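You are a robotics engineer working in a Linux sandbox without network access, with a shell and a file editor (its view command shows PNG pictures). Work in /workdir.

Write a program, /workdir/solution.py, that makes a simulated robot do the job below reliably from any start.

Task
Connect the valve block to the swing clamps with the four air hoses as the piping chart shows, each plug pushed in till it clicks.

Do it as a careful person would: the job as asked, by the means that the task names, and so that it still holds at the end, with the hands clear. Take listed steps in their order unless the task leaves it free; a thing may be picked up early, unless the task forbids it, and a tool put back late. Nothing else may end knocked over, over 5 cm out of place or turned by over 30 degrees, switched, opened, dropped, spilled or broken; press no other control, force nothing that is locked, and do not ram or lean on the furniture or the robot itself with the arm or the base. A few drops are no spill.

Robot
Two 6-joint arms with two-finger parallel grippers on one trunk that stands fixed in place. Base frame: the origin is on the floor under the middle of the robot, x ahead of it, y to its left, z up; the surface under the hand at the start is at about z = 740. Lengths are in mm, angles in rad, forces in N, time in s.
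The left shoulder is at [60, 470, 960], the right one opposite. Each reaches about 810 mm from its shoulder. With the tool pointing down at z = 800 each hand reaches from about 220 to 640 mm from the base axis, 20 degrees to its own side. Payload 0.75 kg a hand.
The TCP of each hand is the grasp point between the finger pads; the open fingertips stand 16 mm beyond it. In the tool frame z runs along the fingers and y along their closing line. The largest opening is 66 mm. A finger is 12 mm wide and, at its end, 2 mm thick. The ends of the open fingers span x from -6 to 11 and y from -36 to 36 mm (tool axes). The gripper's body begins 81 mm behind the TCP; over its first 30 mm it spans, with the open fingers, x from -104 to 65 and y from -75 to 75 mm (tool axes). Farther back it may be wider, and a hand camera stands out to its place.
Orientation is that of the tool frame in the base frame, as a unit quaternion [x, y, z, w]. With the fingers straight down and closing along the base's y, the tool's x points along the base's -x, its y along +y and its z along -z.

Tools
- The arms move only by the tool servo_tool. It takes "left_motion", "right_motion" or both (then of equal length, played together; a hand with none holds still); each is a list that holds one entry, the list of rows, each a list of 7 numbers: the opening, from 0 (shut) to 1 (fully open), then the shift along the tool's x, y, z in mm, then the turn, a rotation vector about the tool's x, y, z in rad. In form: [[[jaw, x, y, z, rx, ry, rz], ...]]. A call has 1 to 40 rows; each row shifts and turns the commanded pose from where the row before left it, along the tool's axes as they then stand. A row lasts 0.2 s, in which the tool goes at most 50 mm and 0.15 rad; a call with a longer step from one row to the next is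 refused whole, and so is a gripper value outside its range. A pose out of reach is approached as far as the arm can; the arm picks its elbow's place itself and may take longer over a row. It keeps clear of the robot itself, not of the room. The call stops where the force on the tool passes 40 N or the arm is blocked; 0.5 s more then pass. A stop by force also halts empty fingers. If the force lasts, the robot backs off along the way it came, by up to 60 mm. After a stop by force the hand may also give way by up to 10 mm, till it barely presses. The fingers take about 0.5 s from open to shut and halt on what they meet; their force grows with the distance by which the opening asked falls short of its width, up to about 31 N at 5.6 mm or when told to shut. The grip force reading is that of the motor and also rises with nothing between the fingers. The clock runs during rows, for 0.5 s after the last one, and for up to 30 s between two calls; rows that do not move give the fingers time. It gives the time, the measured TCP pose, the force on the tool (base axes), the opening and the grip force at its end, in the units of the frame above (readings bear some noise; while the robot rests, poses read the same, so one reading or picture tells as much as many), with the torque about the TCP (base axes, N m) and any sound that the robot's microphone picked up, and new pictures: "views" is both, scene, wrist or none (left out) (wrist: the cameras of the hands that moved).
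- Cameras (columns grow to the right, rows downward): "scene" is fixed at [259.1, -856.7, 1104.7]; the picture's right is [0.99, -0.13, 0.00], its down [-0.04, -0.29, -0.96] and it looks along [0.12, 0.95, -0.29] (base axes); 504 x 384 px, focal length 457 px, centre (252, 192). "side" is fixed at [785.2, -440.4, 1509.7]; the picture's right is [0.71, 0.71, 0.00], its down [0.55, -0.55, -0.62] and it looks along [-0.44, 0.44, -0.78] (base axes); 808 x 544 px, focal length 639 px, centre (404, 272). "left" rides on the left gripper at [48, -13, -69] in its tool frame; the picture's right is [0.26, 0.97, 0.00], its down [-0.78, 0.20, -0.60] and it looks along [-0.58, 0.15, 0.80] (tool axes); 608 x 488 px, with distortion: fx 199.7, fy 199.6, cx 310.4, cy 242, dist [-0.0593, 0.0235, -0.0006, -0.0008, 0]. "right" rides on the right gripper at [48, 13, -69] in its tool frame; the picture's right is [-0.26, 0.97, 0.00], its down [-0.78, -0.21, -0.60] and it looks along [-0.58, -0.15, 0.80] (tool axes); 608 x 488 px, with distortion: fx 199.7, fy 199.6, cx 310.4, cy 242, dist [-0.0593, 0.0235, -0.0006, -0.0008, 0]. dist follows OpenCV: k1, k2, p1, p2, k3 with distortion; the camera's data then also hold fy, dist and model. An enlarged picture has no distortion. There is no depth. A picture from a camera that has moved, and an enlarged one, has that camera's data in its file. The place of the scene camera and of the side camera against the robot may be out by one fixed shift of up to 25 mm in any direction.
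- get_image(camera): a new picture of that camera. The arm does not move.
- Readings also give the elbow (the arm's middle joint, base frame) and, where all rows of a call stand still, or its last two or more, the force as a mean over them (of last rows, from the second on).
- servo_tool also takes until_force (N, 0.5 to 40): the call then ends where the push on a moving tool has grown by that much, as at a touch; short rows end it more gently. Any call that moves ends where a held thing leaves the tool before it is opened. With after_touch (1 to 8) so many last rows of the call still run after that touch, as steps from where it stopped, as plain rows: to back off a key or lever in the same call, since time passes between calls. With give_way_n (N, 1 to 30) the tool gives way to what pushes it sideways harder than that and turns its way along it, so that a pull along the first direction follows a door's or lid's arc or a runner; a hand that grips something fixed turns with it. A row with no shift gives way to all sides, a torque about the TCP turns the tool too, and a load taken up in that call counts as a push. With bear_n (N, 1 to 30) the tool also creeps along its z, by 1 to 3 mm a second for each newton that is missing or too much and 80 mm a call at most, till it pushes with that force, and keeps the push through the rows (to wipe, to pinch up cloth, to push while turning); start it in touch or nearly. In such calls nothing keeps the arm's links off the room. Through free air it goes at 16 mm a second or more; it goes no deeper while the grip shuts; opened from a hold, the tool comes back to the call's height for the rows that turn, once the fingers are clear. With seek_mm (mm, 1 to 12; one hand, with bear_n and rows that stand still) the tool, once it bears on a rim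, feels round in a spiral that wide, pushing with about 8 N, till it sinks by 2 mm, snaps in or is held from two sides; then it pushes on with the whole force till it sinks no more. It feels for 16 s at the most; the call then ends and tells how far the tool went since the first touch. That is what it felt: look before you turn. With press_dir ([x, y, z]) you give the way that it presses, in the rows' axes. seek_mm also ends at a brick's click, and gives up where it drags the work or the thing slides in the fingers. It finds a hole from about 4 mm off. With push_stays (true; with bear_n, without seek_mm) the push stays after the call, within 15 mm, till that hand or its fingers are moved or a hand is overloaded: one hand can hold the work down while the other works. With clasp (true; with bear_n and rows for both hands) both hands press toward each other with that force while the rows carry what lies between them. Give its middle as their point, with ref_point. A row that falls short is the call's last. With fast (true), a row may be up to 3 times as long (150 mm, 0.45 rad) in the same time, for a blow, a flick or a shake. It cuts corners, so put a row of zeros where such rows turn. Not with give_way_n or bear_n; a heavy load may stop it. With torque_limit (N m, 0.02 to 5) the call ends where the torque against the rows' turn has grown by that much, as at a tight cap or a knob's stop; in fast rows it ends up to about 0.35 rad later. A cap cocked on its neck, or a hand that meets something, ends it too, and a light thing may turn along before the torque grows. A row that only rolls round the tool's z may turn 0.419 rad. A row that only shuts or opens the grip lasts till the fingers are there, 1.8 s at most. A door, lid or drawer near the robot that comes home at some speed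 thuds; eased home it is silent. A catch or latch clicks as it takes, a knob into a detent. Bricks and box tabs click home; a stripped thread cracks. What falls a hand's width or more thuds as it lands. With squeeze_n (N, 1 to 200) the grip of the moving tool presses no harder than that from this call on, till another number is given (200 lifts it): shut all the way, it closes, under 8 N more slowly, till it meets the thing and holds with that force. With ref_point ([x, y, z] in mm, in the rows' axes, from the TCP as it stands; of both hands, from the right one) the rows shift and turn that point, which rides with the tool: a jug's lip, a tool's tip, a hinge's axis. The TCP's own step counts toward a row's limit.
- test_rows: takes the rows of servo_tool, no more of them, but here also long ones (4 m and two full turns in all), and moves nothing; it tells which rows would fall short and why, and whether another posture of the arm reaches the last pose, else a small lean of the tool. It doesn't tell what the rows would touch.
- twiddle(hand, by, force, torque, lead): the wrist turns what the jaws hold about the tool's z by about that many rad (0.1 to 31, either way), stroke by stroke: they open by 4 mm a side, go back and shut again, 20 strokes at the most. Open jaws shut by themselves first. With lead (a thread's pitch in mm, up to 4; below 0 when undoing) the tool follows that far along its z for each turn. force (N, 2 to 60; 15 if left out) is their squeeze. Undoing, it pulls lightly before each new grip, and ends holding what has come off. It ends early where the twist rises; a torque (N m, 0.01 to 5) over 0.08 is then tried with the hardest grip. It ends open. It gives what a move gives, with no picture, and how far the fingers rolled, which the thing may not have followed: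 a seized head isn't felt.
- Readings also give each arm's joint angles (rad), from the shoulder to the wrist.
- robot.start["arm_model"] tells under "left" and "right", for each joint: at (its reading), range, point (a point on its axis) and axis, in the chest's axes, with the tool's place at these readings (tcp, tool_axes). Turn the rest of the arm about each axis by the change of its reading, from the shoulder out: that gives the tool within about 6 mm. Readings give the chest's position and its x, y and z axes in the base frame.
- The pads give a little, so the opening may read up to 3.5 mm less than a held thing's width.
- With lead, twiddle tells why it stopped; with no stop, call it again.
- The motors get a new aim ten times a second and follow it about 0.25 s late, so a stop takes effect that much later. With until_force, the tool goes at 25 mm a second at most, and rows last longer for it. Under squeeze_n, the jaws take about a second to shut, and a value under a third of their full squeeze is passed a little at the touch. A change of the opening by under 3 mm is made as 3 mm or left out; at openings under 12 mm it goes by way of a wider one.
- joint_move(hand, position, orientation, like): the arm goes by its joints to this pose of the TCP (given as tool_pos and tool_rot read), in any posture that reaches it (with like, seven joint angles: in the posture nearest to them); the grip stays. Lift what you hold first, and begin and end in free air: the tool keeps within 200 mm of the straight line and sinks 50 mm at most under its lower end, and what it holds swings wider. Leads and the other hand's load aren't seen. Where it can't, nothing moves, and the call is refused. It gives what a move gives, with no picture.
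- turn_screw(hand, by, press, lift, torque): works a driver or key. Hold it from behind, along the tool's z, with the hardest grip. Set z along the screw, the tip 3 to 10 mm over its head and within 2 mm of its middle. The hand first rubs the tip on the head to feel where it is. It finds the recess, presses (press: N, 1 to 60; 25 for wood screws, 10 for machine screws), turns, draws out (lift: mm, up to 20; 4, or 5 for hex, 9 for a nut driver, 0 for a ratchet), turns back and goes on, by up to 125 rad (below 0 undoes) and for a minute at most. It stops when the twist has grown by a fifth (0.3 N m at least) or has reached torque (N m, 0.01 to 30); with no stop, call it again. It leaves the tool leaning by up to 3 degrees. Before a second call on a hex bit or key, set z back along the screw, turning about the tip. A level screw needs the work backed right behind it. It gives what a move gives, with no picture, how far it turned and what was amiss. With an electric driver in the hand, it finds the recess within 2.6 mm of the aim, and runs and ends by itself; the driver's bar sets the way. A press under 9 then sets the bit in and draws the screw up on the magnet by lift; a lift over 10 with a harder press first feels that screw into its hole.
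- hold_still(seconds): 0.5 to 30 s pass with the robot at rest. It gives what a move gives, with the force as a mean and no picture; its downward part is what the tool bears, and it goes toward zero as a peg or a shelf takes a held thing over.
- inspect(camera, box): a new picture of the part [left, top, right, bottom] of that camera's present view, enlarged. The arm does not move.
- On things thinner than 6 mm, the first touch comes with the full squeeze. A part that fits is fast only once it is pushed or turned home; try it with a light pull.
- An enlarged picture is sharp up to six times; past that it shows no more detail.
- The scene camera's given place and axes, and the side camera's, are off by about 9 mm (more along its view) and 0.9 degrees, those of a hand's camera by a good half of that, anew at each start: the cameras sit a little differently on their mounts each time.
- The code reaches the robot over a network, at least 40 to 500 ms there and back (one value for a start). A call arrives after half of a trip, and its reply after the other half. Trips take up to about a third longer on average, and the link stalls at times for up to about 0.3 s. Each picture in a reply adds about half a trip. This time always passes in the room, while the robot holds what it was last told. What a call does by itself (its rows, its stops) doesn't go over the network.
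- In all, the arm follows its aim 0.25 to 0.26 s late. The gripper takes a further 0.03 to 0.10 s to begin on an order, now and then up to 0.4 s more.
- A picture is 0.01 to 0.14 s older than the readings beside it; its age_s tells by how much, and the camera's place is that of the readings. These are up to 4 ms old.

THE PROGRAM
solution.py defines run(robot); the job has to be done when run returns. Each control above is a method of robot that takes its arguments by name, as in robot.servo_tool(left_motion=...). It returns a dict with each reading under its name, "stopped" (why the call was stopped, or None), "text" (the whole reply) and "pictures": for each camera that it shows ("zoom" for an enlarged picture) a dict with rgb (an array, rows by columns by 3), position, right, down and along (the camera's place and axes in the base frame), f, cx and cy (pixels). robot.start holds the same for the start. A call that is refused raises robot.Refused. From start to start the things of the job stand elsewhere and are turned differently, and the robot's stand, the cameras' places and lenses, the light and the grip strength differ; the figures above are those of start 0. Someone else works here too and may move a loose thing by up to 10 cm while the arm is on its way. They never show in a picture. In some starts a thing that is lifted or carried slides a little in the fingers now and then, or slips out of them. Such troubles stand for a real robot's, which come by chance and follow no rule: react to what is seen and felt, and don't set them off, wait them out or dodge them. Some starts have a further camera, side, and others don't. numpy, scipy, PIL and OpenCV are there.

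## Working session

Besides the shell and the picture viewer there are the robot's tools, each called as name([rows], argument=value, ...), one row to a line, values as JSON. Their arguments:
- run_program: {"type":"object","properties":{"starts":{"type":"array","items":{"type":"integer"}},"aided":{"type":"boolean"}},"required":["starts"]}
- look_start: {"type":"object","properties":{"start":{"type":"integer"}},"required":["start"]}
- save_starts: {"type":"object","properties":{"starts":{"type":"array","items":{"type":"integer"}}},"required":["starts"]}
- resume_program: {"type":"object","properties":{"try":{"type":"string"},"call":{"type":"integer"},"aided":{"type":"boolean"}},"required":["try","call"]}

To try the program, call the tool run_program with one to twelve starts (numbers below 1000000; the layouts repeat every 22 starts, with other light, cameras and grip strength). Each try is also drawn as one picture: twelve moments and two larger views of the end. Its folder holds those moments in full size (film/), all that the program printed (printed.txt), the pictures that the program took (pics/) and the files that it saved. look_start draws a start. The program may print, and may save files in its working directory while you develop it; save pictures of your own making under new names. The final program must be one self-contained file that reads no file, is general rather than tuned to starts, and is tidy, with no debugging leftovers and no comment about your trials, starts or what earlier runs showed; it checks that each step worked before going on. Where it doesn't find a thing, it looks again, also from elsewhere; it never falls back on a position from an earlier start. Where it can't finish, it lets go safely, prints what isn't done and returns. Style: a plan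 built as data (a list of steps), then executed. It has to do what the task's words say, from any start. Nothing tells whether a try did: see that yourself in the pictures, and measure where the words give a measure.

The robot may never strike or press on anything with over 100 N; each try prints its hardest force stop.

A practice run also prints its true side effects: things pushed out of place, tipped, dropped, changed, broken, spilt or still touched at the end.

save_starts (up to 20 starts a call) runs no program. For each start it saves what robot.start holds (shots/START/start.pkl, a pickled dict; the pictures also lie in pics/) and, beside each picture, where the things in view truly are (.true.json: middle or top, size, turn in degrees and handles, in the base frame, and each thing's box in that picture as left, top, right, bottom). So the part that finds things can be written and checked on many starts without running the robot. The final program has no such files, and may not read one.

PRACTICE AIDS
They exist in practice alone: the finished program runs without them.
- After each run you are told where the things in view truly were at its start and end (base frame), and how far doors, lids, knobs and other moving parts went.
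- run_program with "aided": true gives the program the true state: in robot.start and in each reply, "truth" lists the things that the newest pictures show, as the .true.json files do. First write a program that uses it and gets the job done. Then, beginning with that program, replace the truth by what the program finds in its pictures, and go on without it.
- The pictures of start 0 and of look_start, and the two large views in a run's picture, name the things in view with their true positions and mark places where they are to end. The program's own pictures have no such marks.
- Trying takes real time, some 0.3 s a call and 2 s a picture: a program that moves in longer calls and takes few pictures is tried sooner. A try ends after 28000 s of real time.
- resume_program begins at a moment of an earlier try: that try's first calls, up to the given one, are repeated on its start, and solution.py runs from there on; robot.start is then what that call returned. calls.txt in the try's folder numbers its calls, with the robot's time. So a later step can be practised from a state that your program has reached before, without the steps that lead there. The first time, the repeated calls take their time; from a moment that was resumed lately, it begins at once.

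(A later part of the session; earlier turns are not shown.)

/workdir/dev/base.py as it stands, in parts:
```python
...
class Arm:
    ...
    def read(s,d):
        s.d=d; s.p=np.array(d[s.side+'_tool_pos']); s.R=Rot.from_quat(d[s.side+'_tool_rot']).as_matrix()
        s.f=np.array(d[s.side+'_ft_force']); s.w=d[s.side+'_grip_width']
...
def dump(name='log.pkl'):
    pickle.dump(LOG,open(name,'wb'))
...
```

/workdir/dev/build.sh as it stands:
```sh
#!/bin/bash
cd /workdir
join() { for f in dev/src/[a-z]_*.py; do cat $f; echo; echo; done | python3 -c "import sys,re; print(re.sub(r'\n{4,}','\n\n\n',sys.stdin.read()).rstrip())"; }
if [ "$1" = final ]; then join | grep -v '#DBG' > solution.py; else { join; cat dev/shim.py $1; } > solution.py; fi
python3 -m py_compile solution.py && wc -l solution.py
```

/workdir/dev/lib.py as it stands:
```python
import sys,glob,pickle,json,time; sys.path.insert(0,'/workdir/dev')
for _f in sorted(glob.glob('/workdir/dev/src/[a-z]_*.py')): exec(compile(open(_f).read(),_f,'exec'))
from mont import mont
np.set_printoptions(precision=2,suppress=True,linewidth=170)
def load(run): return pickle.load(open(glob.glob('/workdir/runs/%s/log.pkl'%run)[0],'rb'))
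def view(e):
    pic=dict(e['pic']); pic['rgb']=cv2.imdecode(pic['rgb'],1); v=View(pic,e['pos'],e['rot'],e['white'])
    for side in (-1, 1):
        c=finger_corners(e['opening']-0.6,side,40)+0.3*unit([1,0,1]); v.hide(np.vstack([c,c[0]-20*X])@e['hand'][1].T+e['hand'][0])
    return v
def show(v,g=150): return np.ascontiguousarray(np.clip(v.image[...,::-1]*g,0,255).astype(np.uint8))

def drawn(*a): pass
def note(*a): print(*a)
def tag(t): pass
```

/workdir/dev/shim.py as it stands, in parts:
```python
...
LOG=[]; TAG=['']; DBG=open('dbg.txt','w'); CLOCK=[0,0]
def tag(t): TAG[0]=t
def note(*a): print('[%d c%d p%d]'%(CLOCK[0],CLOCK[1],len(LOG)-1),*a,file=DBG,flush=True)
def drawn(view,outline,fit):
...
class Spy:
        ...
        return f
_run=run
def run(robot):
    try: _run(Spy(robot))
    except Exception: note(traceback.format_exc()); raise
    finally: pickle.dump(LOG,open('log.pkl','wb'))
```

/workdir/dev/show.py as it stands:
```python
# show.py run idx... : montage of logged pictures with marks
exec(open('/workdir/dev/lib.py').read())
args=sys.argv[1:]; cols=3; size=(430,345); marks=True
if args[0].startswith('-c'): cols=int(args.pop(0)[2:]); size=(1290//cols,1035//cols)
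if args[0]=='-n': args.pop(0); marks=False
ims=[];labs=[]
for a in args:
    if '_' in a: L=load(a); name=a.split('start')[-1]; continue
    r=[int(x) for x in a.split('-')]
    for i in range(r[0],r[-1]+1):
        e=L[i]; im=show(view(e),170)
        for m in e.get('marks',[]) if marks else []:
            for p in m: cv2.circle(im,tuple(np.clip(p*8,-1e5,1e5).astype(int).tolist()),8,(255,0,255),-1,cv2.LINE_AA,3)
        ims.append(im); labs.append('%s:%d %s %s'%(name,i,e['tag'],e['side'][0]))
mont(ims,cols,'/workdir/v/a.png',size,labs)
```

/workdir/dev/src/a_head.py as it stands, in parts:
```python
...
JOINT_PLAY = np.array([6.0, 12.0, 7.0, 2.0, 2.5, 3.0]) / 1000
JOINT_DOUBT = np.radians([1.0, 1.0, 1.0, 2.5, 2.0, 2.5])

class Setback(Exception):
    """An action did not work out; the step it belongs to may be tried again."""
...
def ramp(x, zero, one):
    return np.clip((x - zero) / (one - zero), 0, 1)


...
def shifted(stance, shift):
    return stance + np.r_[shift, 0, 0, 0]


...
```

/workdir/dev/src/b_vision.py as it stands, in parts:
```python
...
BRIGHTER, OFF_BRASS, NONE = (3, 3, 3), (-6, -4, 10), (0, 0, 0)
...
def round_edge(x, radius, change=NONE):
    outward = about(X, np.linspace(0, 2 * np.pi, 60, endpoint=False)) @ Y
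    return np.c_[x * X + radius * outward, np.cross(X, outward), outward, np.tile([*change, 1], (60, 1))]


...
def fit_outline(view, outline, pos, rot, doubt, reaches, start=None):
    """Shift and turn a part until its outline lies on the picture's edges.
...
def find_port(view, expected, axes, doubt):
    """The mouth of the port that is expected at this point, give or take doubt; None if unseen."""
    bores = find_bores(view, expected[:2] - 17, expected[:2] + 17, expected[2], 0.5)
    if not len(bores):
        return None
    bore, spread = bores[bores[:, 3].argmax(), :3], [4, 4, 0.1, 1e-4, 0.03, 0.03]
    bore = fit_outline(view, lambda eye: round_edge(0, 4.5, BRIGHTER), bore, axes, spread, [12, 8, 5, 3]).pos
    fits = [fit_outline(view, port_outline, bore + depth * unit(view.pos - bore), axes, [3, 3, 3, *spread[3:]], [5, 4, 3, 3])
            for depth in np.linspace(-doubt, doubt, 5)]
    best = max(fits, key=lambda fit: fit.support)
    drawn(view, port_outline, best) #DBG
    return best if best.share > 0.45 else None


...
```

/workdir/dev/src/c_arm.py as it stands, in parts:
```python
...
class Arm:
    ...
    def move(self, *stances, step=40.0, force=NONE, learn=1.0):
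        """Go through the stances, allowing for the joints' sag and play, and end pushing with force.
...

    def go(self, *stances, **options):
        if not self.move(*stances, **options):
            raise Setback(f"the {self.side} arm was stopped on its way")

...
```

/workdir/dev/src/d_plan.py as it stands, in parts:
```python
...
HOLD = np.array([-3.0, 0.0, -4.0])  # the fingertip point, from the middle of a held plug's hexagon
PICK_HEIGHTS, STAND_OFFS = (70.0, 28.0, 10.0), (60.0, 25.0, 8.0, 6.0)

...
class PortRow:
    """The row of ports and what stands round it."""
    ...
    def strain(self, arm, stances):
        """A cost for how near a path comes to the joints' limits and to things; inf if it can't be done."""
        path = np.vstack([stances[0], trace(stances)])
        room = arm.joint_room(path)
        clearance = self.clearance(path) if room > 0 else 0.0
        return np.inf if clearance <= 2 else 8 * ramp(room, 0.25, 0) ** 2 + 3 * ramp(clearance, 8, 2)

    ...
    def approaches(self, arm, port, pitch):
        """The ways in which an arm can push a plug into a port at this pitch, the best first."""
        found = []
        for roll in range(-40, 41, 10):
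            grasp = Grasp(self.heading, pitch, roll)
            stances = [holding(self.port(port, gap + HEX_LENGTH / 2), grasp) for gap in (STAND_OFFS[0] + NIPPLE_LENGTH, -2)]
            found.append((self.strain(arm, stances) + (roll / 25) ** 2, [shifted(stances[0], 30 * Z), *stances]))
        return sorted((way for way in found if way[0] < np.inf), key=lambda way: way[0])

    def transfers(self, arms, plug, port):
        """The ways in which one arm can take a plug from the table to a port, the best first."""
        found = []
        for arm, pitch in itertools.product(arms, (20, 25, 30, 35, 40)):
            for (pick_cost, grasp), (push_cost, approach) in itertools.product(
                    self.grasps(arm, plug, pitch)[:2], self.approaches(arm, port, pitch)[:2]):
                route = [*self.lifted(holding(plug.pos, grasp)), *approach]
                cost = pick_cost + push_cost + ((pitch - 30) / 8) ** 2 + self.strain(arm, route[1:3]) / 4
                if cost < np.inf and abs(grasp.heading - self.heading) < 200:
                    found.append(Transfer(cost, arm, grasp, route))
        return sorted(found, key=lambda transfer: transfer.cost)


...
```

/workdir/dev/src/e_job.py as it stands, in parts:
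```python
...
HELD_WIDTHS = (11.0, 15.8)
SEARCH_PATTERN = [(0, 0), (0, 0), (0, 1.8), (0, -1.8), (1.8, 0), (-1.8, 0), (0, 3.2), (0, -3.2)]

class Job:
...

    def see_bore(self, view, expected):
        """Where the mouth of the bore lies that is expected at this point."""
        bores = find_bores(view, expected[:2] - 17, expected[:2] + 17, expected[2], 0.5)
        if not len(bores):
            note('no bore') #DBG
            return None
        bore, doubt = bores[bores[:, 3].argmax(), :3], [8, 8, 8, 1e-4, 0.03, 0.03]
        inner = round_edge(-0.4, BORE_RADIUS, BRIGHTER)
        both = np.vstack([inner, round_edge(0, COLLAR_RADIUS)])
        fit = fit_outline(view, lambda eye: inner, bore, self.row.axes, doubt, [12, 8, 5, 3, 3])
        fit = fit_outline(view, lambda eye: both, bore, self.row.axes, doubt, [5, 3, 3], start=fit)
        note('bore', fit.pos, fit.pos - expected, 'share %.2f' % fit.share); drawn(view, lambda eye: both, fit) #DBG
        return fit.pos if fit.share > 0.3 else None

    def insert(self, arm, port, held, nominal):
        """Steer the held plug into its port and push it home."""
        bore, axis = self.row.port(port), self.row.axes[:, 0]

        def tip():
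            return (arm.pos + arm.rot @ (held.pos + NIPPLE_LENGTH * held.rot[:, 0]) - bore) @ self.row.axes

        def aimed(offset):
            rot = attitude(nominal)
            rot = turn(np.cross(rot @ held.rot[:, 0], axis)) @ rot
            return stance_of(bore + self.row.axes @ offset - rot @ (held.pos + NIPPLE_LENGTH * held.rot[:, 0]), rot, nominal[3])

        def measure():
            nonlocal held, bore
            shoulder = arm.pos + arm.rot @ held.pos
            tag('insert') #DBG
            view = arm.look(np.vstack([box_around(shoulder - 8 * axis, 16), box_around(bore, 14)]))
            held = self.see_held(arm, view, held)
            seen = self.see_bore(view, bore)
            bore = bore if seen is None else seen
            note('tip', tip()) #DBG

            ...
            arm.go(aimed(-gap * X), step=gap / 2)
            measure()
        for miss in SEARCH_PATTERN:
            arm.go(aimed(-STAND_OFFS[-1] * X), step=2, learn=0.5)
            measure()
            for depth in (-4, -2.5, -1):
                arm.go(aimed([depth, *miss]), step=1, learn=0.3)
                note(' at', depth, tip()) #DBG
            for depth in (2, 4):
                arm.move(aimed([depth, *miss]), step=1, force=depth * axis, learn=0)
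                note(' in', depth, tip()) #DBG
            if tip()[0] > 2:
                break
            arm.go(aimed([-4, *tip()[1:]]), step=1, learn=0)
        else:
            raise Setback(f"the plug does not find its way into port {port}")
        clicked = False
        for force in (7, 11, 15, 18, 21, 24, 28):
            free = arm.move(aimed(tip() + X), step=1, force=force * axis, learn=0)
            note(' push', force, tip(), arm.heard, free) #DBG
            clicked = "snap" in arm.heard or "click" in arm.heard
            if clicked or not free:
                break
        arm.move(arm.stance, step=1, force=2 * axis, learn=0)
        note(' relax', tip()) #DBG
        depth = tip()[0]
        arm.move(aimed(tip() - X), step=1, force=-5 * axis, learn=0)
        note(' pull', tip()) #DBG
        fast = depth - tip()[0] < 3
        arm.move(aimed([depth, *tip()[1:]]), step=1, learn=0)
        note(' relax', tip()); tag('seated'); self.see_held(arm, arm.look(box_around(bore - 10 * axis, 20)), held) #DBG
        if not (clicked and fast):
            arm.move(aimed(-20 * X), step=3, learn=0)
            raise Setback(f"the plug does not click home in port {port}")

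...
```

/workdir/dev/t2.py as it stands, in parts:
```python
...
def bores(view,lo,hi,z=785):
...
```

```bash
cd /workdir; python3 - <<'E'
p='dev/src/b_vision.py'; s=open(p).read()
old=s[s.index('    if not len(bores):\n        return None\n    bore, spread'):s.index('    fits = [fit_outline(view, port_outline')]
new='''    bore, spread = bores[bores[:, 3].argmax(), :3] if len(bores) else expected, [4, 4, 0.1, 1e-4, 0.03, 0.03]
    bore = fit_outline(view, lambda eye: round_edge(0, 4.5, BRIGHTER), bore, axes, spread, [12, 8, 5, 3]).pos
'''
s=s.replace(old,new)
s=s.replace("return best if best.share > 0.45 else None","return best if best.support > 35 and best.share > 0.5 else None")
open(p,'w').write(s)

p='dev/src/a_head.py'; s=open(p).read()
s=s.replace("JOINT_DOUBT =","SWING_TORQUE = 9000.0  # N mm; a little more and the robot takes the arm to be blocked\nJOINT_DOUBT =")
open(p,'w').write(s)

p='dev/src/c_arm.py'; s=open(p).read()
s=s.replace('''    def go(self, *stances''','''    def bearable(self, force):
        """This force, turned along the arm as far as needed to spare the weak swing joint; its x stays."""
        lever = self.pos - self.shoulder
        torque = np.cross(lever, force)[2]
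        return force - (torque - np.clip(torque, -SWING_TORQUE, SWING_TORQUE)) / lever[0] * Y

    def go(self, *stances''')
open(p,'w').write(s)

p='dev/src/d_plan.py'; s=open(p).read()
s=s.replace("(60.0, 25.0, 8.0, 6.0)","(45.0, 22.0, 8.0, 6.0)")
s=s.replace("found.append((self.strain(arm, stances) + (roll / 25) ** 2, [shifted(stances[0], 30 * Z), *stances]))",
"""lever = abs(stances[1][1] - arm.shoulder[1])
            found.append((self.strain(arm, stances) + (roll / 25) ** 2 + 4 * ramp(lever, 420, 620),
                          [shifted(stances[0], 30 * Z - 20 * X), *stances]))""")
s=s.replace("((pitch - 30) / 8) ** 2","((pitch - 32) / 8) ** 2")
open(p,'w').write(s)

p='dev/src/e_job.py'; s=open(p).read()
s=s[:s.index('    def see_bore(')]+s[s.index('    def insert('):]
s=s.replace('''            seen = self.see_bore(view, bore)
            bore = bore if seen is None else seen
''','''            seen = find_port(view, bore - AIM_OFFSET, self.row.axes, 6.0)
            note('bore', seen and seen.pos, seen and seen.pos + AIM_OFFSET - bore, seen and 'share %.2f' % seen.share) #DBG
            bore = bore if seen is None else seen.pos + AIM_OFFSET
''')
old=s[s.index('            for depth in (2, 4):'):s.index("        arm.move(arm.stance, step=1, force=2")]
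new='''            for depth, force in ((2, 2), (4, 4), (5, 7)):
                arm.move(aimed([depth, *miss]), step=1.5, force=force * axis, learn=0)
                note(' in', depth, tip()) #DBG
            if tip()[0] > 3:
                break
            arm.go(aimed([-4, *tip()[1:]]), step=3, learn=0)
        else:
            raise Setback(f"the plug does not find its way into port {port}")
        clicked = False
        for force in PUSHES:
            free = arm.move(aimed(tip() + X), step=3, force=arm.bearable(self.row.axes @ force), learn=0)
            note(' push', force, tip(), arm.heard, free, arm.robot.last[arm.side + '_ft_force']) #DBG
            clicked = "snap" in arm.heard or "click" in arm.heard
            if clicked or not free:
                break
'''
s=s.replace(old,new)
s=s.replace("arm.move(arm.stance, step=1, force=2","arm.move(arm.stance, step=8, force=2").replace("aimed(tip() - X), step=1,","aimed(tip() - X), step=4,").replace("arm.move(aimed([depth, *tip()[1:]]), step=1, learn=0)","arm.move(arm.stance, step=4, learn=0)")
s=s.replace('''SEARCH_PATTERN =''','''AIM_OFFSET = 1.0 * Z
PUSHES = [(11, 0, 0), (15, 0, 0), (18, 0, 0), (20, 0, 0), (21, 0, -3), (21, 0, 3), (22, 3, 0), (22, -3, 0),
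          (24, 0, 0), (24, 0, -4), (24, 0, 4), (26, 0, 0)]
SEARCH_PATTERN =''')
open(p,'w').write(s)

p='dev/shim.py'; s=open(p).read()
s=s.replace("def note(*a): print(","def note(*a): snapshot(); print(")
s=s.replace("_run=run",'''JOB=[]; STATES={}; RESUME=None
import copy
def snapshot():
    if JOB:
        j=JOB[0]
        STATES[CLOCK[1]]=copy.deepcopy(dict(arms=[{k:v for k,v in vars(a).items() if k not in('robot','lens')} for a in j.arms],row=j.row and vars(j.row),parked=[a in j.parked for a in j.arms],
            rest={k:v for k,v in vars(j).items() if k not in('arms','row','parked')}))
_init=Job.__init__
def _init2(self,robot):
    JOB.append(self)
    if not RESUME: return _init(self,robot)
    st=pickle.load(open('/workdir/runs/%s/states.pkl'%RESUME[0],'rb')); robot.start=st['start']; _init(self,robot); s=st[RESUME[1]]; CLOCK[1]=RESUME[1]
    for a,d in zip(self.arms,s['arms']): vars(a).update(d)
    self.row=PortRow(np.zeros(3)); vars(self.row).update(s['row']); self.parked={a for a,p in zip(self.arms,s['parked']) if p}; vars(self).update(s['rest'])
    self.measure_cameras=self.find_ports=self.study_chart=lambda:None
Job.__init__=_init2
EXPERIMENT=None
_run=run''')
s=s.replace("    try: _run(Spy(robot))","    spy=Spy(robot)\n    try: EXPERIMENT(Job(spy)) if EXPERIMENT else _run(spy)")
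s=s.replace("finally: pickle.dump(LOG,open('log.pkl','wb'))","finally:\n        pickle.dump(LOG,open('log.pkl','wb')); STATES['start']=dict(spy.start); pickle.dump(STATES,open('states.pkl','wb'))")
open(p,'w').write(s)
E
dev/build.sh
```

```text
1072 solution.py
```

run_program(starts=[0,1,2,3,4,5])

```text
start 0: the program ran to its end; ended at 615 s after 457 calls; force stops 0; side effects: none; picture: runs/025_start0/film.png
truly, at the start (base frame, mm): red air hose middle [419.0, -2.0, 743.0]; red hose plug middle [458.0, 240.0, 747.0], turned 63.0 degrees; red hose plug middle [381.0, -244.0, 747.0], turned 33.0 degrees; blue air hose middle [336.0, -2.0, 745.0]; blue hose plug middle [371.0, 239.0, 747.0], turned 44.0 degrees; blue hose plug middle [281.0, -242.0, 747.0], turned -95.0 degrees; yellow air hose middle [452.0, -127.0, 744.0]; yellow hose plug middle [410.0, 114.0, 747.0], turned -71.0 degrees; yellow hose plug middle [475.0, -371.0, 747.0], turned 70.0 degrees; green air hose middle [310.0, -125.0, 743.0]; green hose plug middle [306.0, 118.0, 747.0], turned -174.0 degrees; green hose plug middle [317.0, -368.0, 747.0], turned 158.0 degrees
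truly, at the end (base frame, mm): red air hose middle [376.0, -59.0, 762.0]; red hose plug middle [485.0, 85.0, 785.0], turned -104.0 degrees; red hose plug middle [485.0, -190.0, 785.0], turned 50.0 degrees; blue air hose middle [363.0, -55.0, 763.0]; blue hose plug middle [485.0, 45.0, 785.0], turned -124.0 degrees; blue hose plug middle [485.0, -150.0, 785.0], turned 66.0 degrees; yellow air hose middle [383.0, -147.0, 761.0]; yellow hose plug middle [485.0, 5.0, 785.0], turned 91.0 degrees; yellow hose plug middle [485.0, -300.0, 785.0], turned 89.0 degrees; green air hose middle [366.0, -139.0, 768.0]; green hose plug middle [485.0, -35.0, 785.0], turned -90.0 degrees; green hose plug middle [485.0, -260.0, 785.0], turned -89.0 degrees
All four hoses are connected.

start 1: the program ran to its end; ended at 528 s after 375 calls; force stops 0; side effects: none; picture: runs/025_start1/film.png
truly, at the start (base frame, mm): red air hose middle [330.0, -16.0, 744.0]; red hose plug middle [331.0, 229.0, 747.0], turned 1.0 degrees; red hose plug middle [332.0, -261.0, 747.0], turned -89.0 degrees; blue air hose middle [346.0, -188.0, 744.0]; blue hose plug middle [405.0, 49.0, 747.0], turned -103.0 degrees; blue hose plug middle [289.0, -427.0, 747.0], turned -4.0 degrees; yellow air hose middle [357.0, -91.0, 746.0]; yellow hose plug middle [363.0, 148.0, 747.0], turned -105.0 degrees; yellow hose plug middle [400.0, -329.0, 747.0], turned 74.0 degrees; green air hose middle [403.0, 2.0, 743.0]; green hose plug middle [392.0, 248.0, 747.0], turned 131.0 degrees; green hose plug middle [434.0, -241.0, 747.0], turned 146.0 degrees; piping chart middle [710.0, 53.0, 873.0], turned -102.0 degrees
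truly, at the end (base frame, mm): red air hose middle [324.0, -6.0, 764.0]; red hose plug middle [435.0, 135.0, 785.0], turned -91.0 degrees; red hose plug middle [435.0, -140.0, 785.0], turned -89.0 degrees; blue air hose middle [354.0, -91.0, 765.0]; blue hose plug middle [389.0, 75.0, 747.0], turned 173.0 degrees; blue hose plug middle [435.0, -100.0, 785.0], turned -87.0 degrees; yellow air hose middle [331.0, -94.0, 764.0]; yellow hose plug middle [435.0, 55.0, 785.0], turned -90.0 degrees; yellow hose plug middle [435.0, -250.0, 785.0], turned -89.0 degrees; green air hose middle [392.0, -71.0, 756.0]; green hose plug middle [435.0, 15.0, 785.0], turned -108.0 degrees; green hose plug middle [446.0, -273.0, 747.0], turned 176.0 degrees; ramp shoe middle [380.0, -660.0, 759.0], turned 90.0 degrees; flat shoe middle [480.0, -660.0, 759.0], turned -86.0 degrees; flat shoe middle [380.0, -750.0, 759.0], turned -96.0 degrees; ramp shoe middle [480.0, -750.0, 759.0], turned -80.0 degrees
connect port 2: the blue plug lies out of reach
connect port 2: the blue plug lies out of reach
connect port C: the green plug lies out of reach
connect port C: the green plug lies out of reach
Not connected: port 2, C

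start 2: the program ran to its end; ended at 572 s after 392 calls; force stops 0; side effects: none; picture: runs/025_start2/film.png
truly, at the start (base frame, mm): red air hose middle [387.0, -65.0, 744.0]; red hose plug middle [402.0, 180.0, 747.0], turned 78.0 degrees; red hose plug middle [367.0, -310.0, 747.0], turned -95.0 degrees; blue air hose middle [307.0, -239.0, 743.0]; blue hose plug middle [266.0, 2.0, 747.0], turned 34.0 degrees; blue hose plug middle [351.0, -481.0, 747.0], turned 59.0 degrees; yellow air hose middle [470.0, -25.0, 743.0]; yellow hose plug middle [468.0, 221.0, 747.0], turned 49.0 degrees; yellow hose plug middle [476.0, -270.0, 747.0], turned 135.0 degrees; green air hose middle [374.0, -224.0, 743.0]; green hose plug middle [314.0, 13.0, 747.0], turned -165.0 degrees; green hose plug middle [436.0, -460.0, 747.0], turned -152.0 degrees; piping chart middle [740.0, -178.0, 873.0], turned -85.0 degrees
truly, at the end (base frame, mm): red air hose middle [374.0, -107.0, 765.0]; red hose plug middle [485.0, 35.0, 785.0], turned -69.0 degrees; red hose plug middle [485.0, -240.0, 785.0], turned 85.0 degrees; blue air hose middle [363.0, -107.0, 765.0]; blue hose plug middle [485.0, -5.0, 785.0], turned 90.0 degrees; blue hose plug middle [485.0, -200.0, 785.0], turned 80.0 degrees; yellow air hose middle [374.0, -160.0, 754.0]; yellow hose plug middle [485.0, -45.0, 785.0], turned 87.0 degrees; yellow hose plug middle [487.0, -318.0, 747.0], turned -105.0 degrees; green air hose middle [353.0, -148.0, 752.0]; green hose plug middle [313.0, 89.0, 747.0], turned 117.0 degrees; green hose plug middle [485.0, -310.0, 785.0], turned 89.0 degrees
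connect port 4: the green plug lies out of reach
connect port 4: the green plug lies out of reach
connect port C: the plug does not click home in port C
connect port D: the yellow plug lies out of reach
connect port D: the yellow plug lies out of reach
Not connected: port 4, D

start 3: the program ran to its end; ended at 553 s after 407 calls; force stops 0; side effects: none; picture: runs/025_start3/film.png
truly, at the start (base frame, mm): red air hose middle [314.0, -65.0, 743.0]; red hose plug middle [326.0, 179.0, 747.0], turned 11.0 degrees; red hose plug middle [302.0, -310.0, 747.0], turned 14.0 degrees; blue air hose middle [345.0, -177.0, 744.0]; blue hose plug middle [286.0, 58.0, 747.0], turned -66.0 degrees; blue hose plug middle [365.0, -422.0, 747.0], turned 24.0 degrees; yellow air hose middle [429.0, -176.0, 745.0]; yellow hose plug middle [392.0, 65.0, 747.0], turned 39.0 degrees; yellow hose plug middle [491.0, -413.0, 747.0], turned -74.0 degrees; green air hose middle [480.0, -205.0, 743.0]; green hose plug middle [473.0, 36.0, 747.0], turned -169.0 degrees; green hose plug middle [436.0, -445.0, 747.0], turned 152.0 degrees
truly, at the end (base frame, mm): red air hose middle [373.0, -106.0, 771.0]; red hose plug middle [485.0, 35.0, 785.0], turned -175.0 degrees; red hose plug middle [485.0, -240.0, 785.0], turned 80.0 degrees; blue air hose middle [362.0, -108.0, 764.0]; blue hose plug middle [485.0, -5.0, 785.0], turned -88.0 degrees; blue hose plug middle [485.0, -200.0, 785.0], turned -89.0 degrees; yellow air hose middle [383.0, -190.0, 763.0]; yellow hose plug middle [485.0, -45.0, 785.0], turned 91.0 degrees; yellow hose plug middle [485.0, -350.0, 785.0], turned 81.0 degrees; green air hose middle [396.0, -161.0, 752.0]; green hose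 plug middle [483.0, 47.0, 747.0], turned -17.0 degrees; green hose plug middle [485.0, -310.0, 785.0], turned 92.0 degrees; ramp shoe middle [430.0, -760.0, 759.0], turned 90.0 degrees
connect port 4: the green plug lies out of reach
connect port 4: the green plug lies out of reach
connect port D: the right arm was stopped on its way
Not connected: port 4

start 4: the program ran to its end; ended at 460 s after 379 calls; force stops 0; side effects: none; picture: runs/025_start4/film.png
truly, at the start (base frame, mm): red air hose middle [337.0, -1.0, 743.0]; red hose plug middle [324.0, 244.0, 747.0], turned 72.0 degrees; red hose plug middle [361.0, -243.0, 747.0], turned -80.0 degrees; blue air hose middle [281.0, -59.0, 743.0]; blue hose plug middle [275.0, 186.0, 747.0], turned 26.0 degrees; blue hose plug middle [291.0, -305.0, 747.0], turned 50.0 degrees; yellow air hose middle [472.0, 1.0, 743.0]; yellow hose plug middle [500.0, 245.0, 747.0], turned 42.0 degrees; yellow hose plug middle [449.0, -243.0, 747.0], turned 128.0 degrees; green air hose middle [358.0, -212.0, 743.0]; green hose plug middle [309.0, 21.0, 747.0], turned 91.0 degrees; green hose plug middle [431.0, -442.0, 747.0], turned 176.0 degrees; piping chart middle [722.0, -172.0, 873.0], turned -101.0 degrees
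truly, at the end (base frame, mm): red air hose middle [379.0, -51.0, 761.0]; red hose plug middle [485.0, 85.0, 785.0], turned -99.0 degrees; red hose plug middle [485.0, -190.0, 785.0], turned 87.0 degrees; blue air hose middle [363.0, -57.0, 764.0]; blue hose plug middle [485.0, 45.0, 785.0], turned 56.0 degrees; blue hose plug middle [485.0, -150.0, 785.0], turned 39.0 degrees; yellow air hose middle [383.0, -146.0, 761.0]; yellow hose plug middle [485.0, 5.0, 785.0], turned 90.0 degrees; yellow hose plug middle [485.0, -300.0, 785.0], turned 88.0 degrees; green air hose middle [442.0, -170.0, 765.0]; green hose plug middle [485.0, -35.0, 785.0], turned 86.0 degrees; green hose plug middle [500.0, -358.0, 747.0], turned -3.0 degrees; ramp shoe middle [430.0, -710.0, 759.0], turned 90.0 degrees; flat shoe middle [530.0, -710.0, 759.0], turned -86.0 degrees
connect port C: the green plug lies out of reach
connect port C: the green plug lies out of reach
Not connected: port C

start 5: the program ran to its end; ended at 622 s after 391 calls; force stops 0; side effects: none; picture: runs/025_start5/film.png
truly, at the start (base frame, mm): red air hose middle [418.0, 6.0, 745.0]; red hose plug middle [354.0, 236.0, 747.0], turned -61.0 degrees; red hose plug middle [441.0, -236.0, 747.0], turned 41.0 degrees; blue air hose middle [321.0, -63.0, 743.0]; blue hose plug middle [327.0, 182.0, 747.0], turned 23.0 degrees; blue hose plug middle [320.0, -309.0, 747.0], turned 48.0 degrees; yellow air hose middle [538.0, 12.0, 743.0]; yellow hose plug middle [576.0, 255.0, 747.0], turned 65.0 degrees; yellow hose plug middle [511.0, -232.0, 747.0], turned 96.0 degrees; green air hose middle [388.0, -6.0, 743.0]; green hose plug middle [412.0, 237.0, 747.0], turned 147.0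 degrees; green hose plug middle [375.0, -251.0, 747.0], turned 169.0 degrees
truly, at the end (base frame, mm): red air hose middle [423.0, -58.0, 768.0]; red hose plug middle [535.0, 85.0, 785.0], turned 87.0 degrees; red hose plug middle [535.0, -190.0, 785.0], turned -81.0 degrees; blue air hose middle [412.0, -58.0, 768.0]; blue hose plug middle [535.0, 45.0, 785.0], turned 50.0 degrees; blue hose plug middle [535.0, -150.0, 785.0], turned -68.0 degrees; yellow air hose middle [421.0, -111.0, 755.0]; yellow hose plug middle [535.0, 5.0, 785.0], turned 87.0 degrees; yellow hose plug middle [536.0, -265.0, 747.0], turned -109.0 degrees; green air hose middle [422.0, -125.0, 765.0]; green hose plug middle [535.0, -35.0, 785.0], turned -90.0 degrees; green hose plug middle [535.0, -260.0, 785.0], turned -89.0 degrees; ramp shoe middle [480.0, -710.0, 759.0], turned 90.0 degrees
connect port D: the yellow plug lies out of reach
connect port D: the yellow plug lies out of reach
Not connected: port D
```

```bash
cd /workdir; cat > dev/sum.py <<'E'
import sys,re,glob
for d in sorted(glob.glob('/workdir/runs/%s*'%sys.argv[1]),key=lambda s:int(s.split('start')[-1])):
    out=[]; cur=None
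    print('##',d.split('/')[-1])
    for l in open(d+'/dbg.txt'):
        m=re.match(r'\[(\d+) c(\d+) p(-?\d+)\] (.*)',l)
        if not m: print(l.rstrip()[:200]); continue
        t=m[4].strip()
        if t.startswith('====='): cur=dict(s='%s c%s p%s'%(t[6:],m[2],m[3]),n=0,push='')
        elif cur is None:
            if 'SETB' in t: print(t)
        elif t.startswith('transfer') or t.startswith('stage'): 
            g=re.search(r'(\w+) (\w+) (\S+) Grasp\(heading=(.*?), pitch=(.*?), roll=(.*?)\)',t); cur['s']+=' %s%s %s h%.0f p%s r%s'%('*' if g[1]=='stage' else '',g[2][0],g[3],float(g[4]),g[5],g[6])
        elif t.startswith('width'): cur['s']+=' w'+t[6:]
        elif t.startswith('in 5'): cur['s']+=' in'+t[5:].replace(' ',',').replace(',,',',').replace('[,','[').replace(',]',']')
        elif t.startswith('push'): cur['push']=' F'+re.search(r'\((.*?)\)',t)[1].replace(' ','')
        elif t.startswith('!!') and 'None snap' not in t: cur['s']+=' !'+('blocked' if 'blocked' in t else t[3:60])
        elif t.startswith('DONE') or t.startswith('SETBACK'):
            ok=t.startswith('DONE')
            if len(sys.argv)<3 or not ok or '!' in cur['s'] or cur['s'].count(' in')>1 or cur['push'].count(',0')<2: print('  ',cur['s']+cur['push'],'ok' if ok else '-> c%s p%s '%(m[2],m[3])+t[8:].split(' ',3)[-1])
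            cur=dict(s='',n=0,push='')
E
python3 dev/sum.py 025
```

```text
## 025_start0
   4 green c55 p14 l 2.5 h84 p30 r0 w14.3 in[0.4,-3.5,-1.4] in[7.5,1.3,1.3] F21,0,-3 ok
   3 yellow c110 p25 l 5.4 h108 p20 r-10 w14.2 in[1.,-1.5,-0.2] in[1.3,-2.4,1.4] in[5.1,1.3,0.7] F21,0,-3 ok
   2 blue c173 p37 l 0.2 h84 p30 r0 w14.3 in[5.3,0.3,0.8] F20,0,0 ok
   1 red c217 p47 l 0.1 h84 p30 r0 w14.4 in[5.3,0.2,0.9] F21,0,-3 ok
   A blue c262 p57 r 0.1 h-112 p30 r0 w14.3 in[5.,-0.5,0.7] F21,0,-3 ok
   B red c308 p67 r 0.1 h-60 p30 r0 w14.3 in[7.8,-0.3,0.9] F18,0,0 ok
   C green c351 p77 r 0.4 h-68 p35 r0 w14.3 in[7.7,-0.1,1.] F18,0,0 ok
   D yellow c394 p87 r 3.6 h-64 p20 r10 w13.6 in[0.5,-1.3,-1.2] in[1.1,-0.3,-1.5] in[5.4,0.1,2.] F18,0,0 ok
## 025_start1
   4 green c58 p15 l 0.8 h92 p30 r0 w14.4 in[5.2,0.2,-0.1] F21,0,3 ok
   3 yellow c105 p25 l 0.1 h76 p30 r0 w14.2 in[5.,0.3,0.8] F20,0,0 ok
   2 blue c149 p35 -> c159 p38 the blue plug lies out of reach
   2 blue c161 p38 -> c170 p41 the blue plug lies out of reach
   1 red c172 p41 l 0.1 h92 p30 r0 w14.4 in[0.5,0.8,-2.7] in[5.5,0.3,0.3] F20,0,0 ok
   A blue c224 p52 r 0.2 h-104 p35 r0 w14.4 in[5.2,-0.2,-0.3] F22,3,0 ok
   B red c272 p62 r 0.1 h-84 p30 r0 w14.4 in[5.1,-0.3,0.4] F21,0,3 ok
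   C green c318 p72 -> c322 p73 the green plug lies out of reach
   C green c324 p73 -> c327 p74 the green plug lies out of reach
   D yellow c329 p74 r 0.2 h-64 p30 r0 w14.4 in[5.,0.2,0.8] F21,0,-3 ok
## 025_start2
   4 green c52 p13 -> c57 p14 the green plug lies out of reach
   4 green c59 p14 -> c62 p15 the green plug lies out of reach
   3 yellow c64 p15 l 3.7 h96 p30 r-10 w14.3 in[7.4,1.,0.8] F20,0,0 ok
   2 blue c107 p25 l 11.2 h100 p20 r-10 w14.3 in[8.3,0.4,0.6] F18,0,0 ok
   1 red c150 p35 l 0.4 h84 p30 r0 w14.3 in[7.9,-0.1,0.3] F20,0,0 ok
   A blue c194 p45 r 0.1 h-88 p30 r0 w14.3 in[7.7,-0.1,1.1] F18,0,0 ok
   B red c238 p55 r 0.2 h-92 p30 r0 w14.3 in[6.,-0.8,-0.2] F18,0,0 ok
   C green c281 p65 r 0.3 h-76 p30 r0 w14.3 in[5.4,0.6,0.9] F26,0,0 -> c331 p75 the plug does not click home in port C
   C green c335 p75 r 0.3 h-44 p30 r0 w14.3 in[7.5,-0.4,0.3] F20,0,0 ok
   D yellow c379 p85 -> c383 p86 the yellow plug lies out of reach
   D yellow c385 p86 -> c388 p87 the yellow plug lies out of reach
## 025_start3
   4 green c61 p16 -> c66 p17 the green plug lies out of reach
   4 green c68 p17 -> c71 p18 the green plug lies out of reach
   3 yellow c73 p18 l 14.2 h100 p20 r-20 w12.5 in[5.,0.1,0.7] F20,0,0 ok
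   2 blue c116 p28 l 4.4 h112 p20 r0 w14.3 in[8.1,-0.1,-0.6] F20,0,0 ok
   1 red c160 p38 l 0.5 h88 p30 r0 w14.3 in[7.2,0.2,1.7] F21,0,-3 ok
   A blue c205 p48 r 0.1 h-80 p30 r0 w14.3 in[5.3,-0.7,0.4] F20,0,0 ok
   B red c250 p58 r 0.2 h-76 p30 r0 w14.3 in[5.7,-0.1,0.3] F21,0,-3 ok
   C green c295 p68 r 0.9 h-96 p25 r0 w14.3 in[5.2,-0.3,0.9] F20,0,0 ok
   D yellow c339 p78 r 3.9 h-60 p20 r10 w13.9 !stopped in row 7 (right hand): the held thing left the to -> c358 p83 the right arm was stopped on its way
   D yellow c361 p83 r 2.3 h-56 p25 r0 w14.3 in[7.7,0.1,1.] F20,0,0 ok
## 025_start4
   4 green c55 p14 l 8.9 h88 p20 r-10 w14.0 in[9.3,1.,0.6] F18,0,0 ok
   3 yellow c102 p25 l 4.4 h88 p20 r-10 w14.0 in[8.7,0.8,1.3] F20,0,0 ok
   2 blue c146 p35 l 0.2 h92 p30 r0 w14.4 in[8.2,0.3,0.3] F20,0,0 ok
   1 red c190 p45 l 0.1 h96 p30 r0 w14.4 in[5.1,0.4,1.] F21,0,-3 ok
   A blue c235 p55 r 0.1 h-76 p30 r0 w14.4 in[7.6,-0.2,0.4] F20,0,0 ok
   B red c280 p65 r 0.1 h-88 p30 r0 w14.4 in[7.3,0.2,1.2] F18,0,0 ok
   C green c323 p75 -> c327 p76 the green plug lies out of reach
   C green c329 p76 -> c332 p77 the green plug lies out of reach
   D yellow c334 p77 r 1.4 h-52 p30 r10 w14.0 in[4.8,0.8,-0.4] F20,0,0 ok
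## 025_start5
   4 green c58 p15 l 4.0 h84 p35 r0 w14.4 in[2.2,-0.7,-0.9] in[8.,1.3,0.6] F18,0,0 ok
   3 yellow c111 p26 l 6.4 h80 p20 r-10 w14.1 in[7.8,1.,0.1] F20,0,0 ok
   2 blue c155 p36 l 0.3 h88 p35 r0 w14.4 in[4.8,-0.7,0.6] F22,3,0 ok
   1 red c202 p46 l 0.1 h80 p30 r0 w14.4 in[5.,0.4,0.8] F20,0,0 ok
   A blue c246 p56 r 0.1 h-84 p30 r0 w14.4 in[7.7,0.3,0.3] F18,0,0 ok
   B red c290 p66 r 0.1 h-52 p30 r0 w14.4 in[5.5,0.1,0.2] F20,0,0 ok
   C green c334 p76 r 0.2 h-92 p30 r0 w14.4 in[7.5,0.4,1.2] F20,0,0 ok
   D yellow c378 p86 -> c382 p87 the yellow plug lies out of reach
   D yellow c384 p87 -> c387 p88 the yellow plug lies out of reach
```

```bash
cd /workdir; grep -A8 "===== 2 blue" runs/025_start1/dbg.txt | head -12 | cut -c1-330; python3 dev/show.py 025_start1 36 42 53 73 025_start2 46 86 025_start4 46 76 025_start5 87
```

```text
[203 c149 p35] ===== 2 blue
[207 c153 p36] over []
[210 c156 p37] over []
[212 c159 p38] over [(array([401.8,  50.6]), 72, 0.64)]
[212 c159 p38] SETBACK connect port 2 the blue plug lies out of reach
[216 c161 p38] ===== 2 blue
[218 c164 p39] over []
[220 c167 p40] over []
[223 c170 p41] over [(array([401.8,  49.1]), 72, 0.59)]
[223 c170 p41] SETBACK connect port 2 the blue plug lies out of reach
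[226 c172 p41] ===== 1 red
[228 c175 p42] over [(array([327.8, 227.4]), 92, 0.93)]
```

View /workdir/v/a.png

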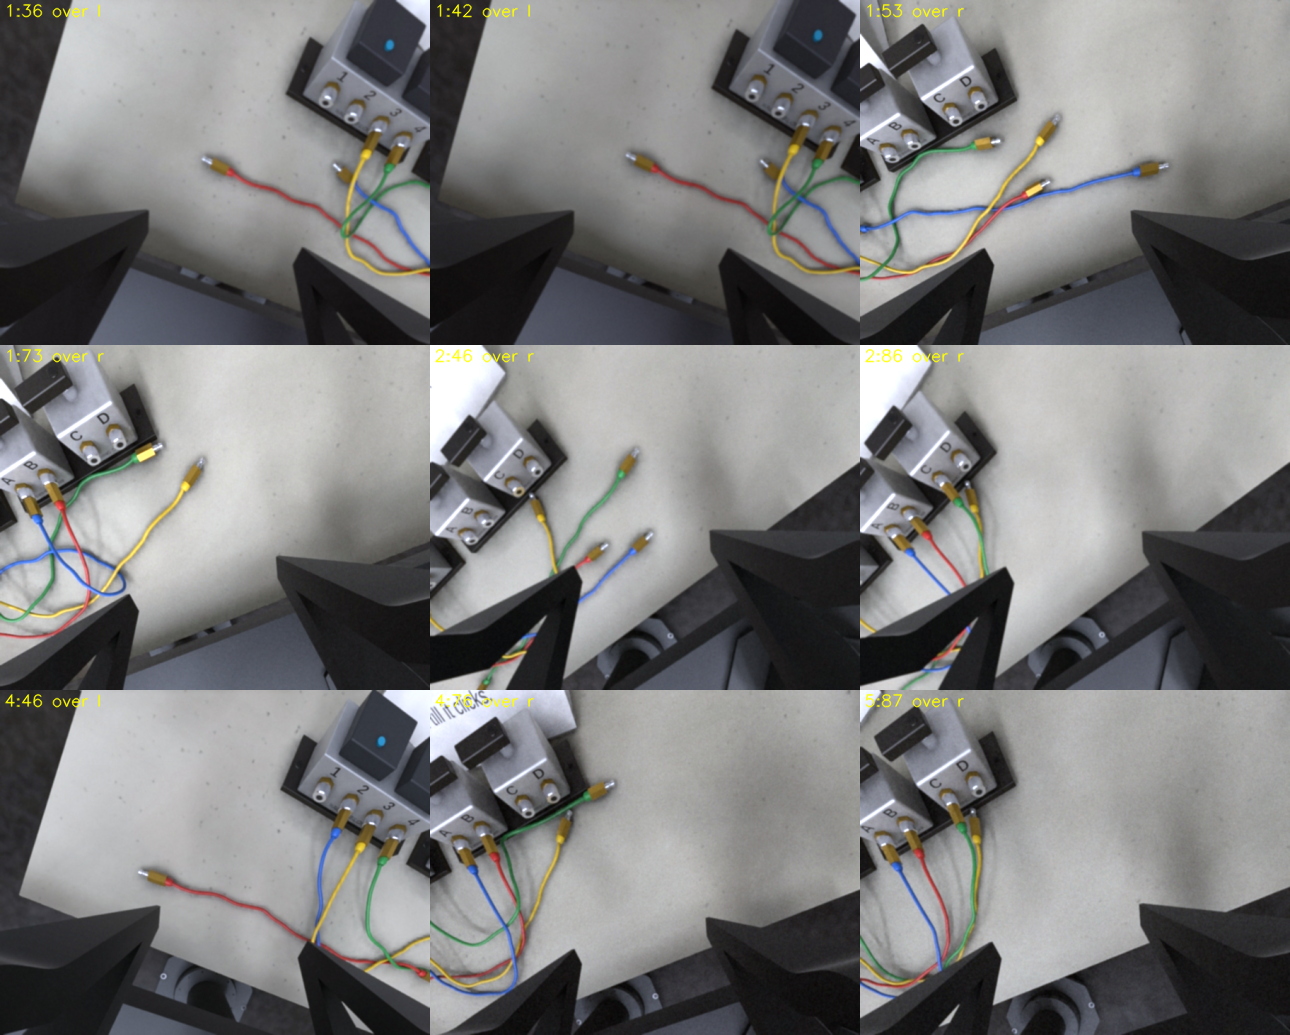

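```bash
cd /workdir; cat > dev/push.py <<'E'
import sys,re,glob,numpy as np
n=0
for d in sorted(glob.glob('/workdir/runs/%s*'%sys.argv[1])):
    cur=''
    for l in open(d+'/dbg.txt'):
        m=re.match(r'\[(\d+) c(\d+) p(-?\d+)\] (.*)',l)
        if not m: continue
        t=m[4].strip(); v=re.findall(r'\[(.*?)\]',t)
        f=lambda s:'%.1f,%.1f,%.1f'%tuple(map(float,s.replace(',',' ').split()))
        if t.startswith('====='): name=d.split('start')[-1]+':'+t[6]; cur=''; at=''
        if sys.argv[2]=='at':
            if t.startswith('tip'): at='c%s tip '%m[2]+f(v[0])
            if t.startswith(('at','in')): at+=' | '+f(v[0])
            if t.startswith('in 5') and (float(v[0].split()[0])<3 or len(sys.argv)>3): print(name,at)
        else:
            if t.startswith('push'): cur+=' %.1f'%float(v[0].split()[0]); F=f(v[-1]); c=m[2]; last=f(v[0])
            if t.startswith('pull') and cur.count(' ')>=int(sys.argv[2]): print(name,'c'+c,cur,'|',last,'| F',F,'| pull',f(v[0]))
E
python3 dev/push.py 025 at; python3 dev/push.py 025 5; python3 dev/push.py 025_start4 at all; grep -B1 -A22 "c33[0-9] .*\(transfer\)" runs/025_start3/dbg.txt | head -0; grep -A16 "===== D" runs/025_start3/dbg.txt | head -17 | cut -c1-200
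```

```text
0:4 c83 tip -5.7,-0.3,0.9 | -4.9,0.0,0.8 | -3.5,-0.6,-0.2 | -0.5,-1.8,0.7 | -0.0,-1.4,0.1 | 0.1,-2.3,-0.5 | 0.4,-3.5,-1.4
0:3 c137 tip -5.4,-0.1,0.3 | -3.6,-0.5,0.6 | -2.3,-0.4,0.8 | 0.5,-2.7,0.5 | 0.7,-1.4,-0.1 | 0.8,-1.3,-0.2 | 1.0,-1.5,-0.2
0:3 c146 tip -6.0,-0.2,-5.5 | -5.7,2.3,-2.5 | -3.4,-0.7,1.3 | -1.4,-0.4,2.4 | 0.9,-1.4,2.3 | 1.1,-1.8,1.8 | 1.3,-2.4,1.4
0:D c421 tip -4.8,3.3,1.7 | -4.3,-0.7,0.1 | -1.7,0.2,0.2 | -1.7,-1.2,-0.9 | 0.3,-1.5,-0.5 | 0.4,-1.4,-1.0 | 0.5,-1.3,-1.2
0:D c430 tip -6.1,-0.3,-0.9 | -4.3,0.9,-0.0 | -2.3,0.6,-0.4 | -0.9,0.6,0.4 | 1.0,-0.3,-0.5 | 1.1,-0.4,-1.1 | 1.1,-0.3,-1.5
1:1 c198 tip -7.0,0.2,-0.1 | -3.8,-0.3,-0.4 | -1.3,-2.0,0.8 | -0.6,1.5,-0.1 | 0.1,2.9,-2.1 | 0.2,1.8,-2.7 | 0.5,0.8,-2.7
5:4 c86 tip -6.3,-0.9,0.3 | -3.8,-0.3,0.5 | -3.1,-0.6,-0.1 | -1.3,-1.1,0.8 | 1.1,0.0,0.9 | 1.3,-0.7,-0.2 | 2.2,-0.7,-0.9
0:4 c103  9.0 9.9 10.6 10.9 14.6 | 14.6,1.2,1.5 | F -22.5,7.2,1.9 | pull 14.0,1.5,1.2
0:3 c166  9.7 10.3 11.0 11.4 15.4 | 15.4,1.8,1.9 | F -27.3,9.0,0.2 | pull 14.5,1.9,2.2
0:1 c255  8.5 9.5 10.3 10.7 14.8 | 14.8,1.0,1.1 | F -21.5,1.6,2.2 | pull 13.8,0.6,1.2
0:A c301  7.7 9.5 10.2 10.6 14.7 | 14.7,-1.1,0.8 | F -22.6,-1.8,0.5 | pull 13.9,0.0,1.7
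1:4 c98  8.8 9.8 10.4 10.6 11.3 15.1 | 15.1,0.9,0.6 | F -20.4,1.2,-3.3 | pull 15.3,-0.4,-0.0
1:A c265  9.4 10.1 10.8 11.3 11.5 11.6 15.2 | 15.2,-0.1,1.5 | F -18.7,0.5,-1.4 | pull 15.0,-0.2,1.7
1:B c311  7.8 9.3 9.7 10.1 10.6 14.4 | 14.4,-0.4,0.9 | F -19.3,-0.7,-4.0 | pull 14.2,-0.2,0.9
1:D c366  8.6 9.5 10.4 11.1 15.6 | 15.6,0.6,1.4 | F -23.0,-4.0,0.8 | pull 15.5,0.7,1.4
2:C c326  8.1 8.7 9.1 9.2 9.8 10.3 10.8 11.6 12.2 13.0 13.6 17.4 | 17.4,1.4,4.4 | F -26.6,-2.9,-3.8 | pull 14.3,1.0,3.8
3:1 c198  8.6 9.2 9.7 10.1 14.0 | 14.0,-0.2,1.1 | F -25.6,7.4,3.3 | pull 14.0,0.6,1.2
3:B c288  8.3 9.8 10.3 10.8 14.8 | 14.8,-0.6,1.6 | F -18.1,0.6,1.6 | pull 14.7,0.0,1.4
4:1 c228  8.8 9.9 10.4 10.8 14.7 | 14.7,0.8,1.1 | F -22.7,5.7,4.3 | pull 14.3,0.8,1.2
5:2 c195  8.2 9.3 10.5 11.7 13.8 15.3 20.7 | 20.7,-0.7,2.4 | F -23.9,4.9,-0.8 | pull 20.7,0.2,1.7
4:4 c86 tip -5.4,0.3,-0.1 | -4.2,-0.5,-0.1 | -1.5,-0.9,1.3 | -0.6,0.5,-0.4 | 3.0,0.7,0.0 | 4.3,0.8,0.1 | 9.3,1.0,0.6
4:3 c129 tip -5.5,-0.2,-2.2 | -3.4,0.1,0.9 | -2.4,0.4,-0.1 | -0.7,-0.5,-0.1 | 2.3,0.3,-1.1 | 4.1,0.2,-1.2 | 8.7,0.8,1.3
4:2 c173 tip -5.7,-2.0,-0.2 | -4.0,-0.7,-0.0 | -3.4,-0.2,-0.0 | -2.2,0.0,-0.2 | 2.2,0.5,0.2 | 4.3,0.4,0.2 | 8.2,0.3,0.3
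4:1 c217 tip -5.8,-0.9,-0.5 | -4.5,0.4,-0.1 | -2.5,-0.2,0.1 | -1.2,0.7,-0.1 | 3.1,0.4,1.0 | 4.4,0.5,0.9 | 5.1,0.4,1.0
4:A c263 tip -5.7,-0.7,0.0 | -4.0,0.7,-0.4 | -2.0,0.1,-0.1 | -1.2,-0.6,-0.8 | 3.1,-0.2,0.4 | 3.9,-0.3,0.5 | 7.6,-0.2,0.4
4:B c307 tip -7.1,-0.9,-0.9 | -4.7,0.3,-0.3 | -2.0,0.8,-0.3 | 0.3,0.5,0.8 | 1.7,0.5,0.9 | 4.1,0.4,0.9 | 7.3,0.2,1.2
4:D c360 tip -6.9,-0.5,0.5 | -3.9,0.0,0.3 | -1.2,0.0,0.5 | -0.6,-0.1,-0.5 | 2.4,0.5,-0.5 | 4.2,0.5,-0.4 | 4.8,0.8,-0.4
[464 c339 p78] ===== D yellow
[468 c343 p79] over [(array([ 455.2, -363.8]), -60, 0.99)]
[468 c344 p79] transfer right 3.9 Grasp(heading=-60.0, pitch=20, roll=10) [ 480.1 -352.2  780.9   -0.6   20.   -10. ] True
[474 c349 p80] pick 70.0 [ 454.7 -363.3  747. ] -56 near [1.0] fit [ 454.7 -362.9  745.9] -58 share 0.77 err [1.3 2.1 2.5 0.4 0.2 0.4]
[476 c351 p81] pick 28.0 [ 454.7 -362.9  745.9] -58 near [0.99, 0.27] fit [ 454.5 -362.5  744.9] -57 share 0.81 err [-1.1 -1.5 -0.8 -0.6  0.1 -0.3]
[479 c353 p82] pick 10.0 [ 454.5 -362.5  744.9] -57 near [0.98] fit [ 454.4 -362.4  744.9] -57 share 0.76 err [ 0.8  2.   0.7 -0.  -0.3  0.4]
[482 c355 p82] down [ 0.3 -0.5  2.7 -0.1  0.1  0. ]
[484 c357 p83] width 13.9
[486 c358 p83]    !! stopped in row 7 (right hand): the held thing left the tool; the commanded pose is now the measured one None
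[486 c358 p83] SETBACK connect port D the right arm was stopped on its way
[490 c361 p83] ===== D yellow
[494 c365 p84] over [(array([ 459.2, -371.5]), -56, 0.98), (array([ 453.2, -357.5]), 108, 0.31)]
[494 c366 p84] transfer right 2.3 Grasp(heading=-56.0, pitch=25, roll=0) [ 480.1 -352.2  780.9   -0.6   25.   -10. ] True
[500 c371 p85] pick 70.0 [ 459.7 -371.   747. ] -56 near [1.0, 0.26] fit [ 459.5 -370.7  745.9] -57 share 0.69 err [-0.3  1.8  1.6  0.2  0.2  0.2]
[502 c373 p86] pick 28.0 [ 459.5 -370.7  745.9] -57 near [1.0, 0.26] fit [ 459.2 -370.3  745.6] -57 share 0.84 err [-0.3 -1.5 -2.6 -0.2 -0.1 -0.3]
[504 c375 p87] pick 10.0 [ 459.2 -370.3  745.6] -57 near [1.0] fit [ 459.1 -370.5  745.4] -56 share 0.90 err [0.  1.4 1.9 0.1 0.  0.3]
[508 c377 p87] down [ 2.9 -4.   3.  -0.4 -0.2  0.3]
```

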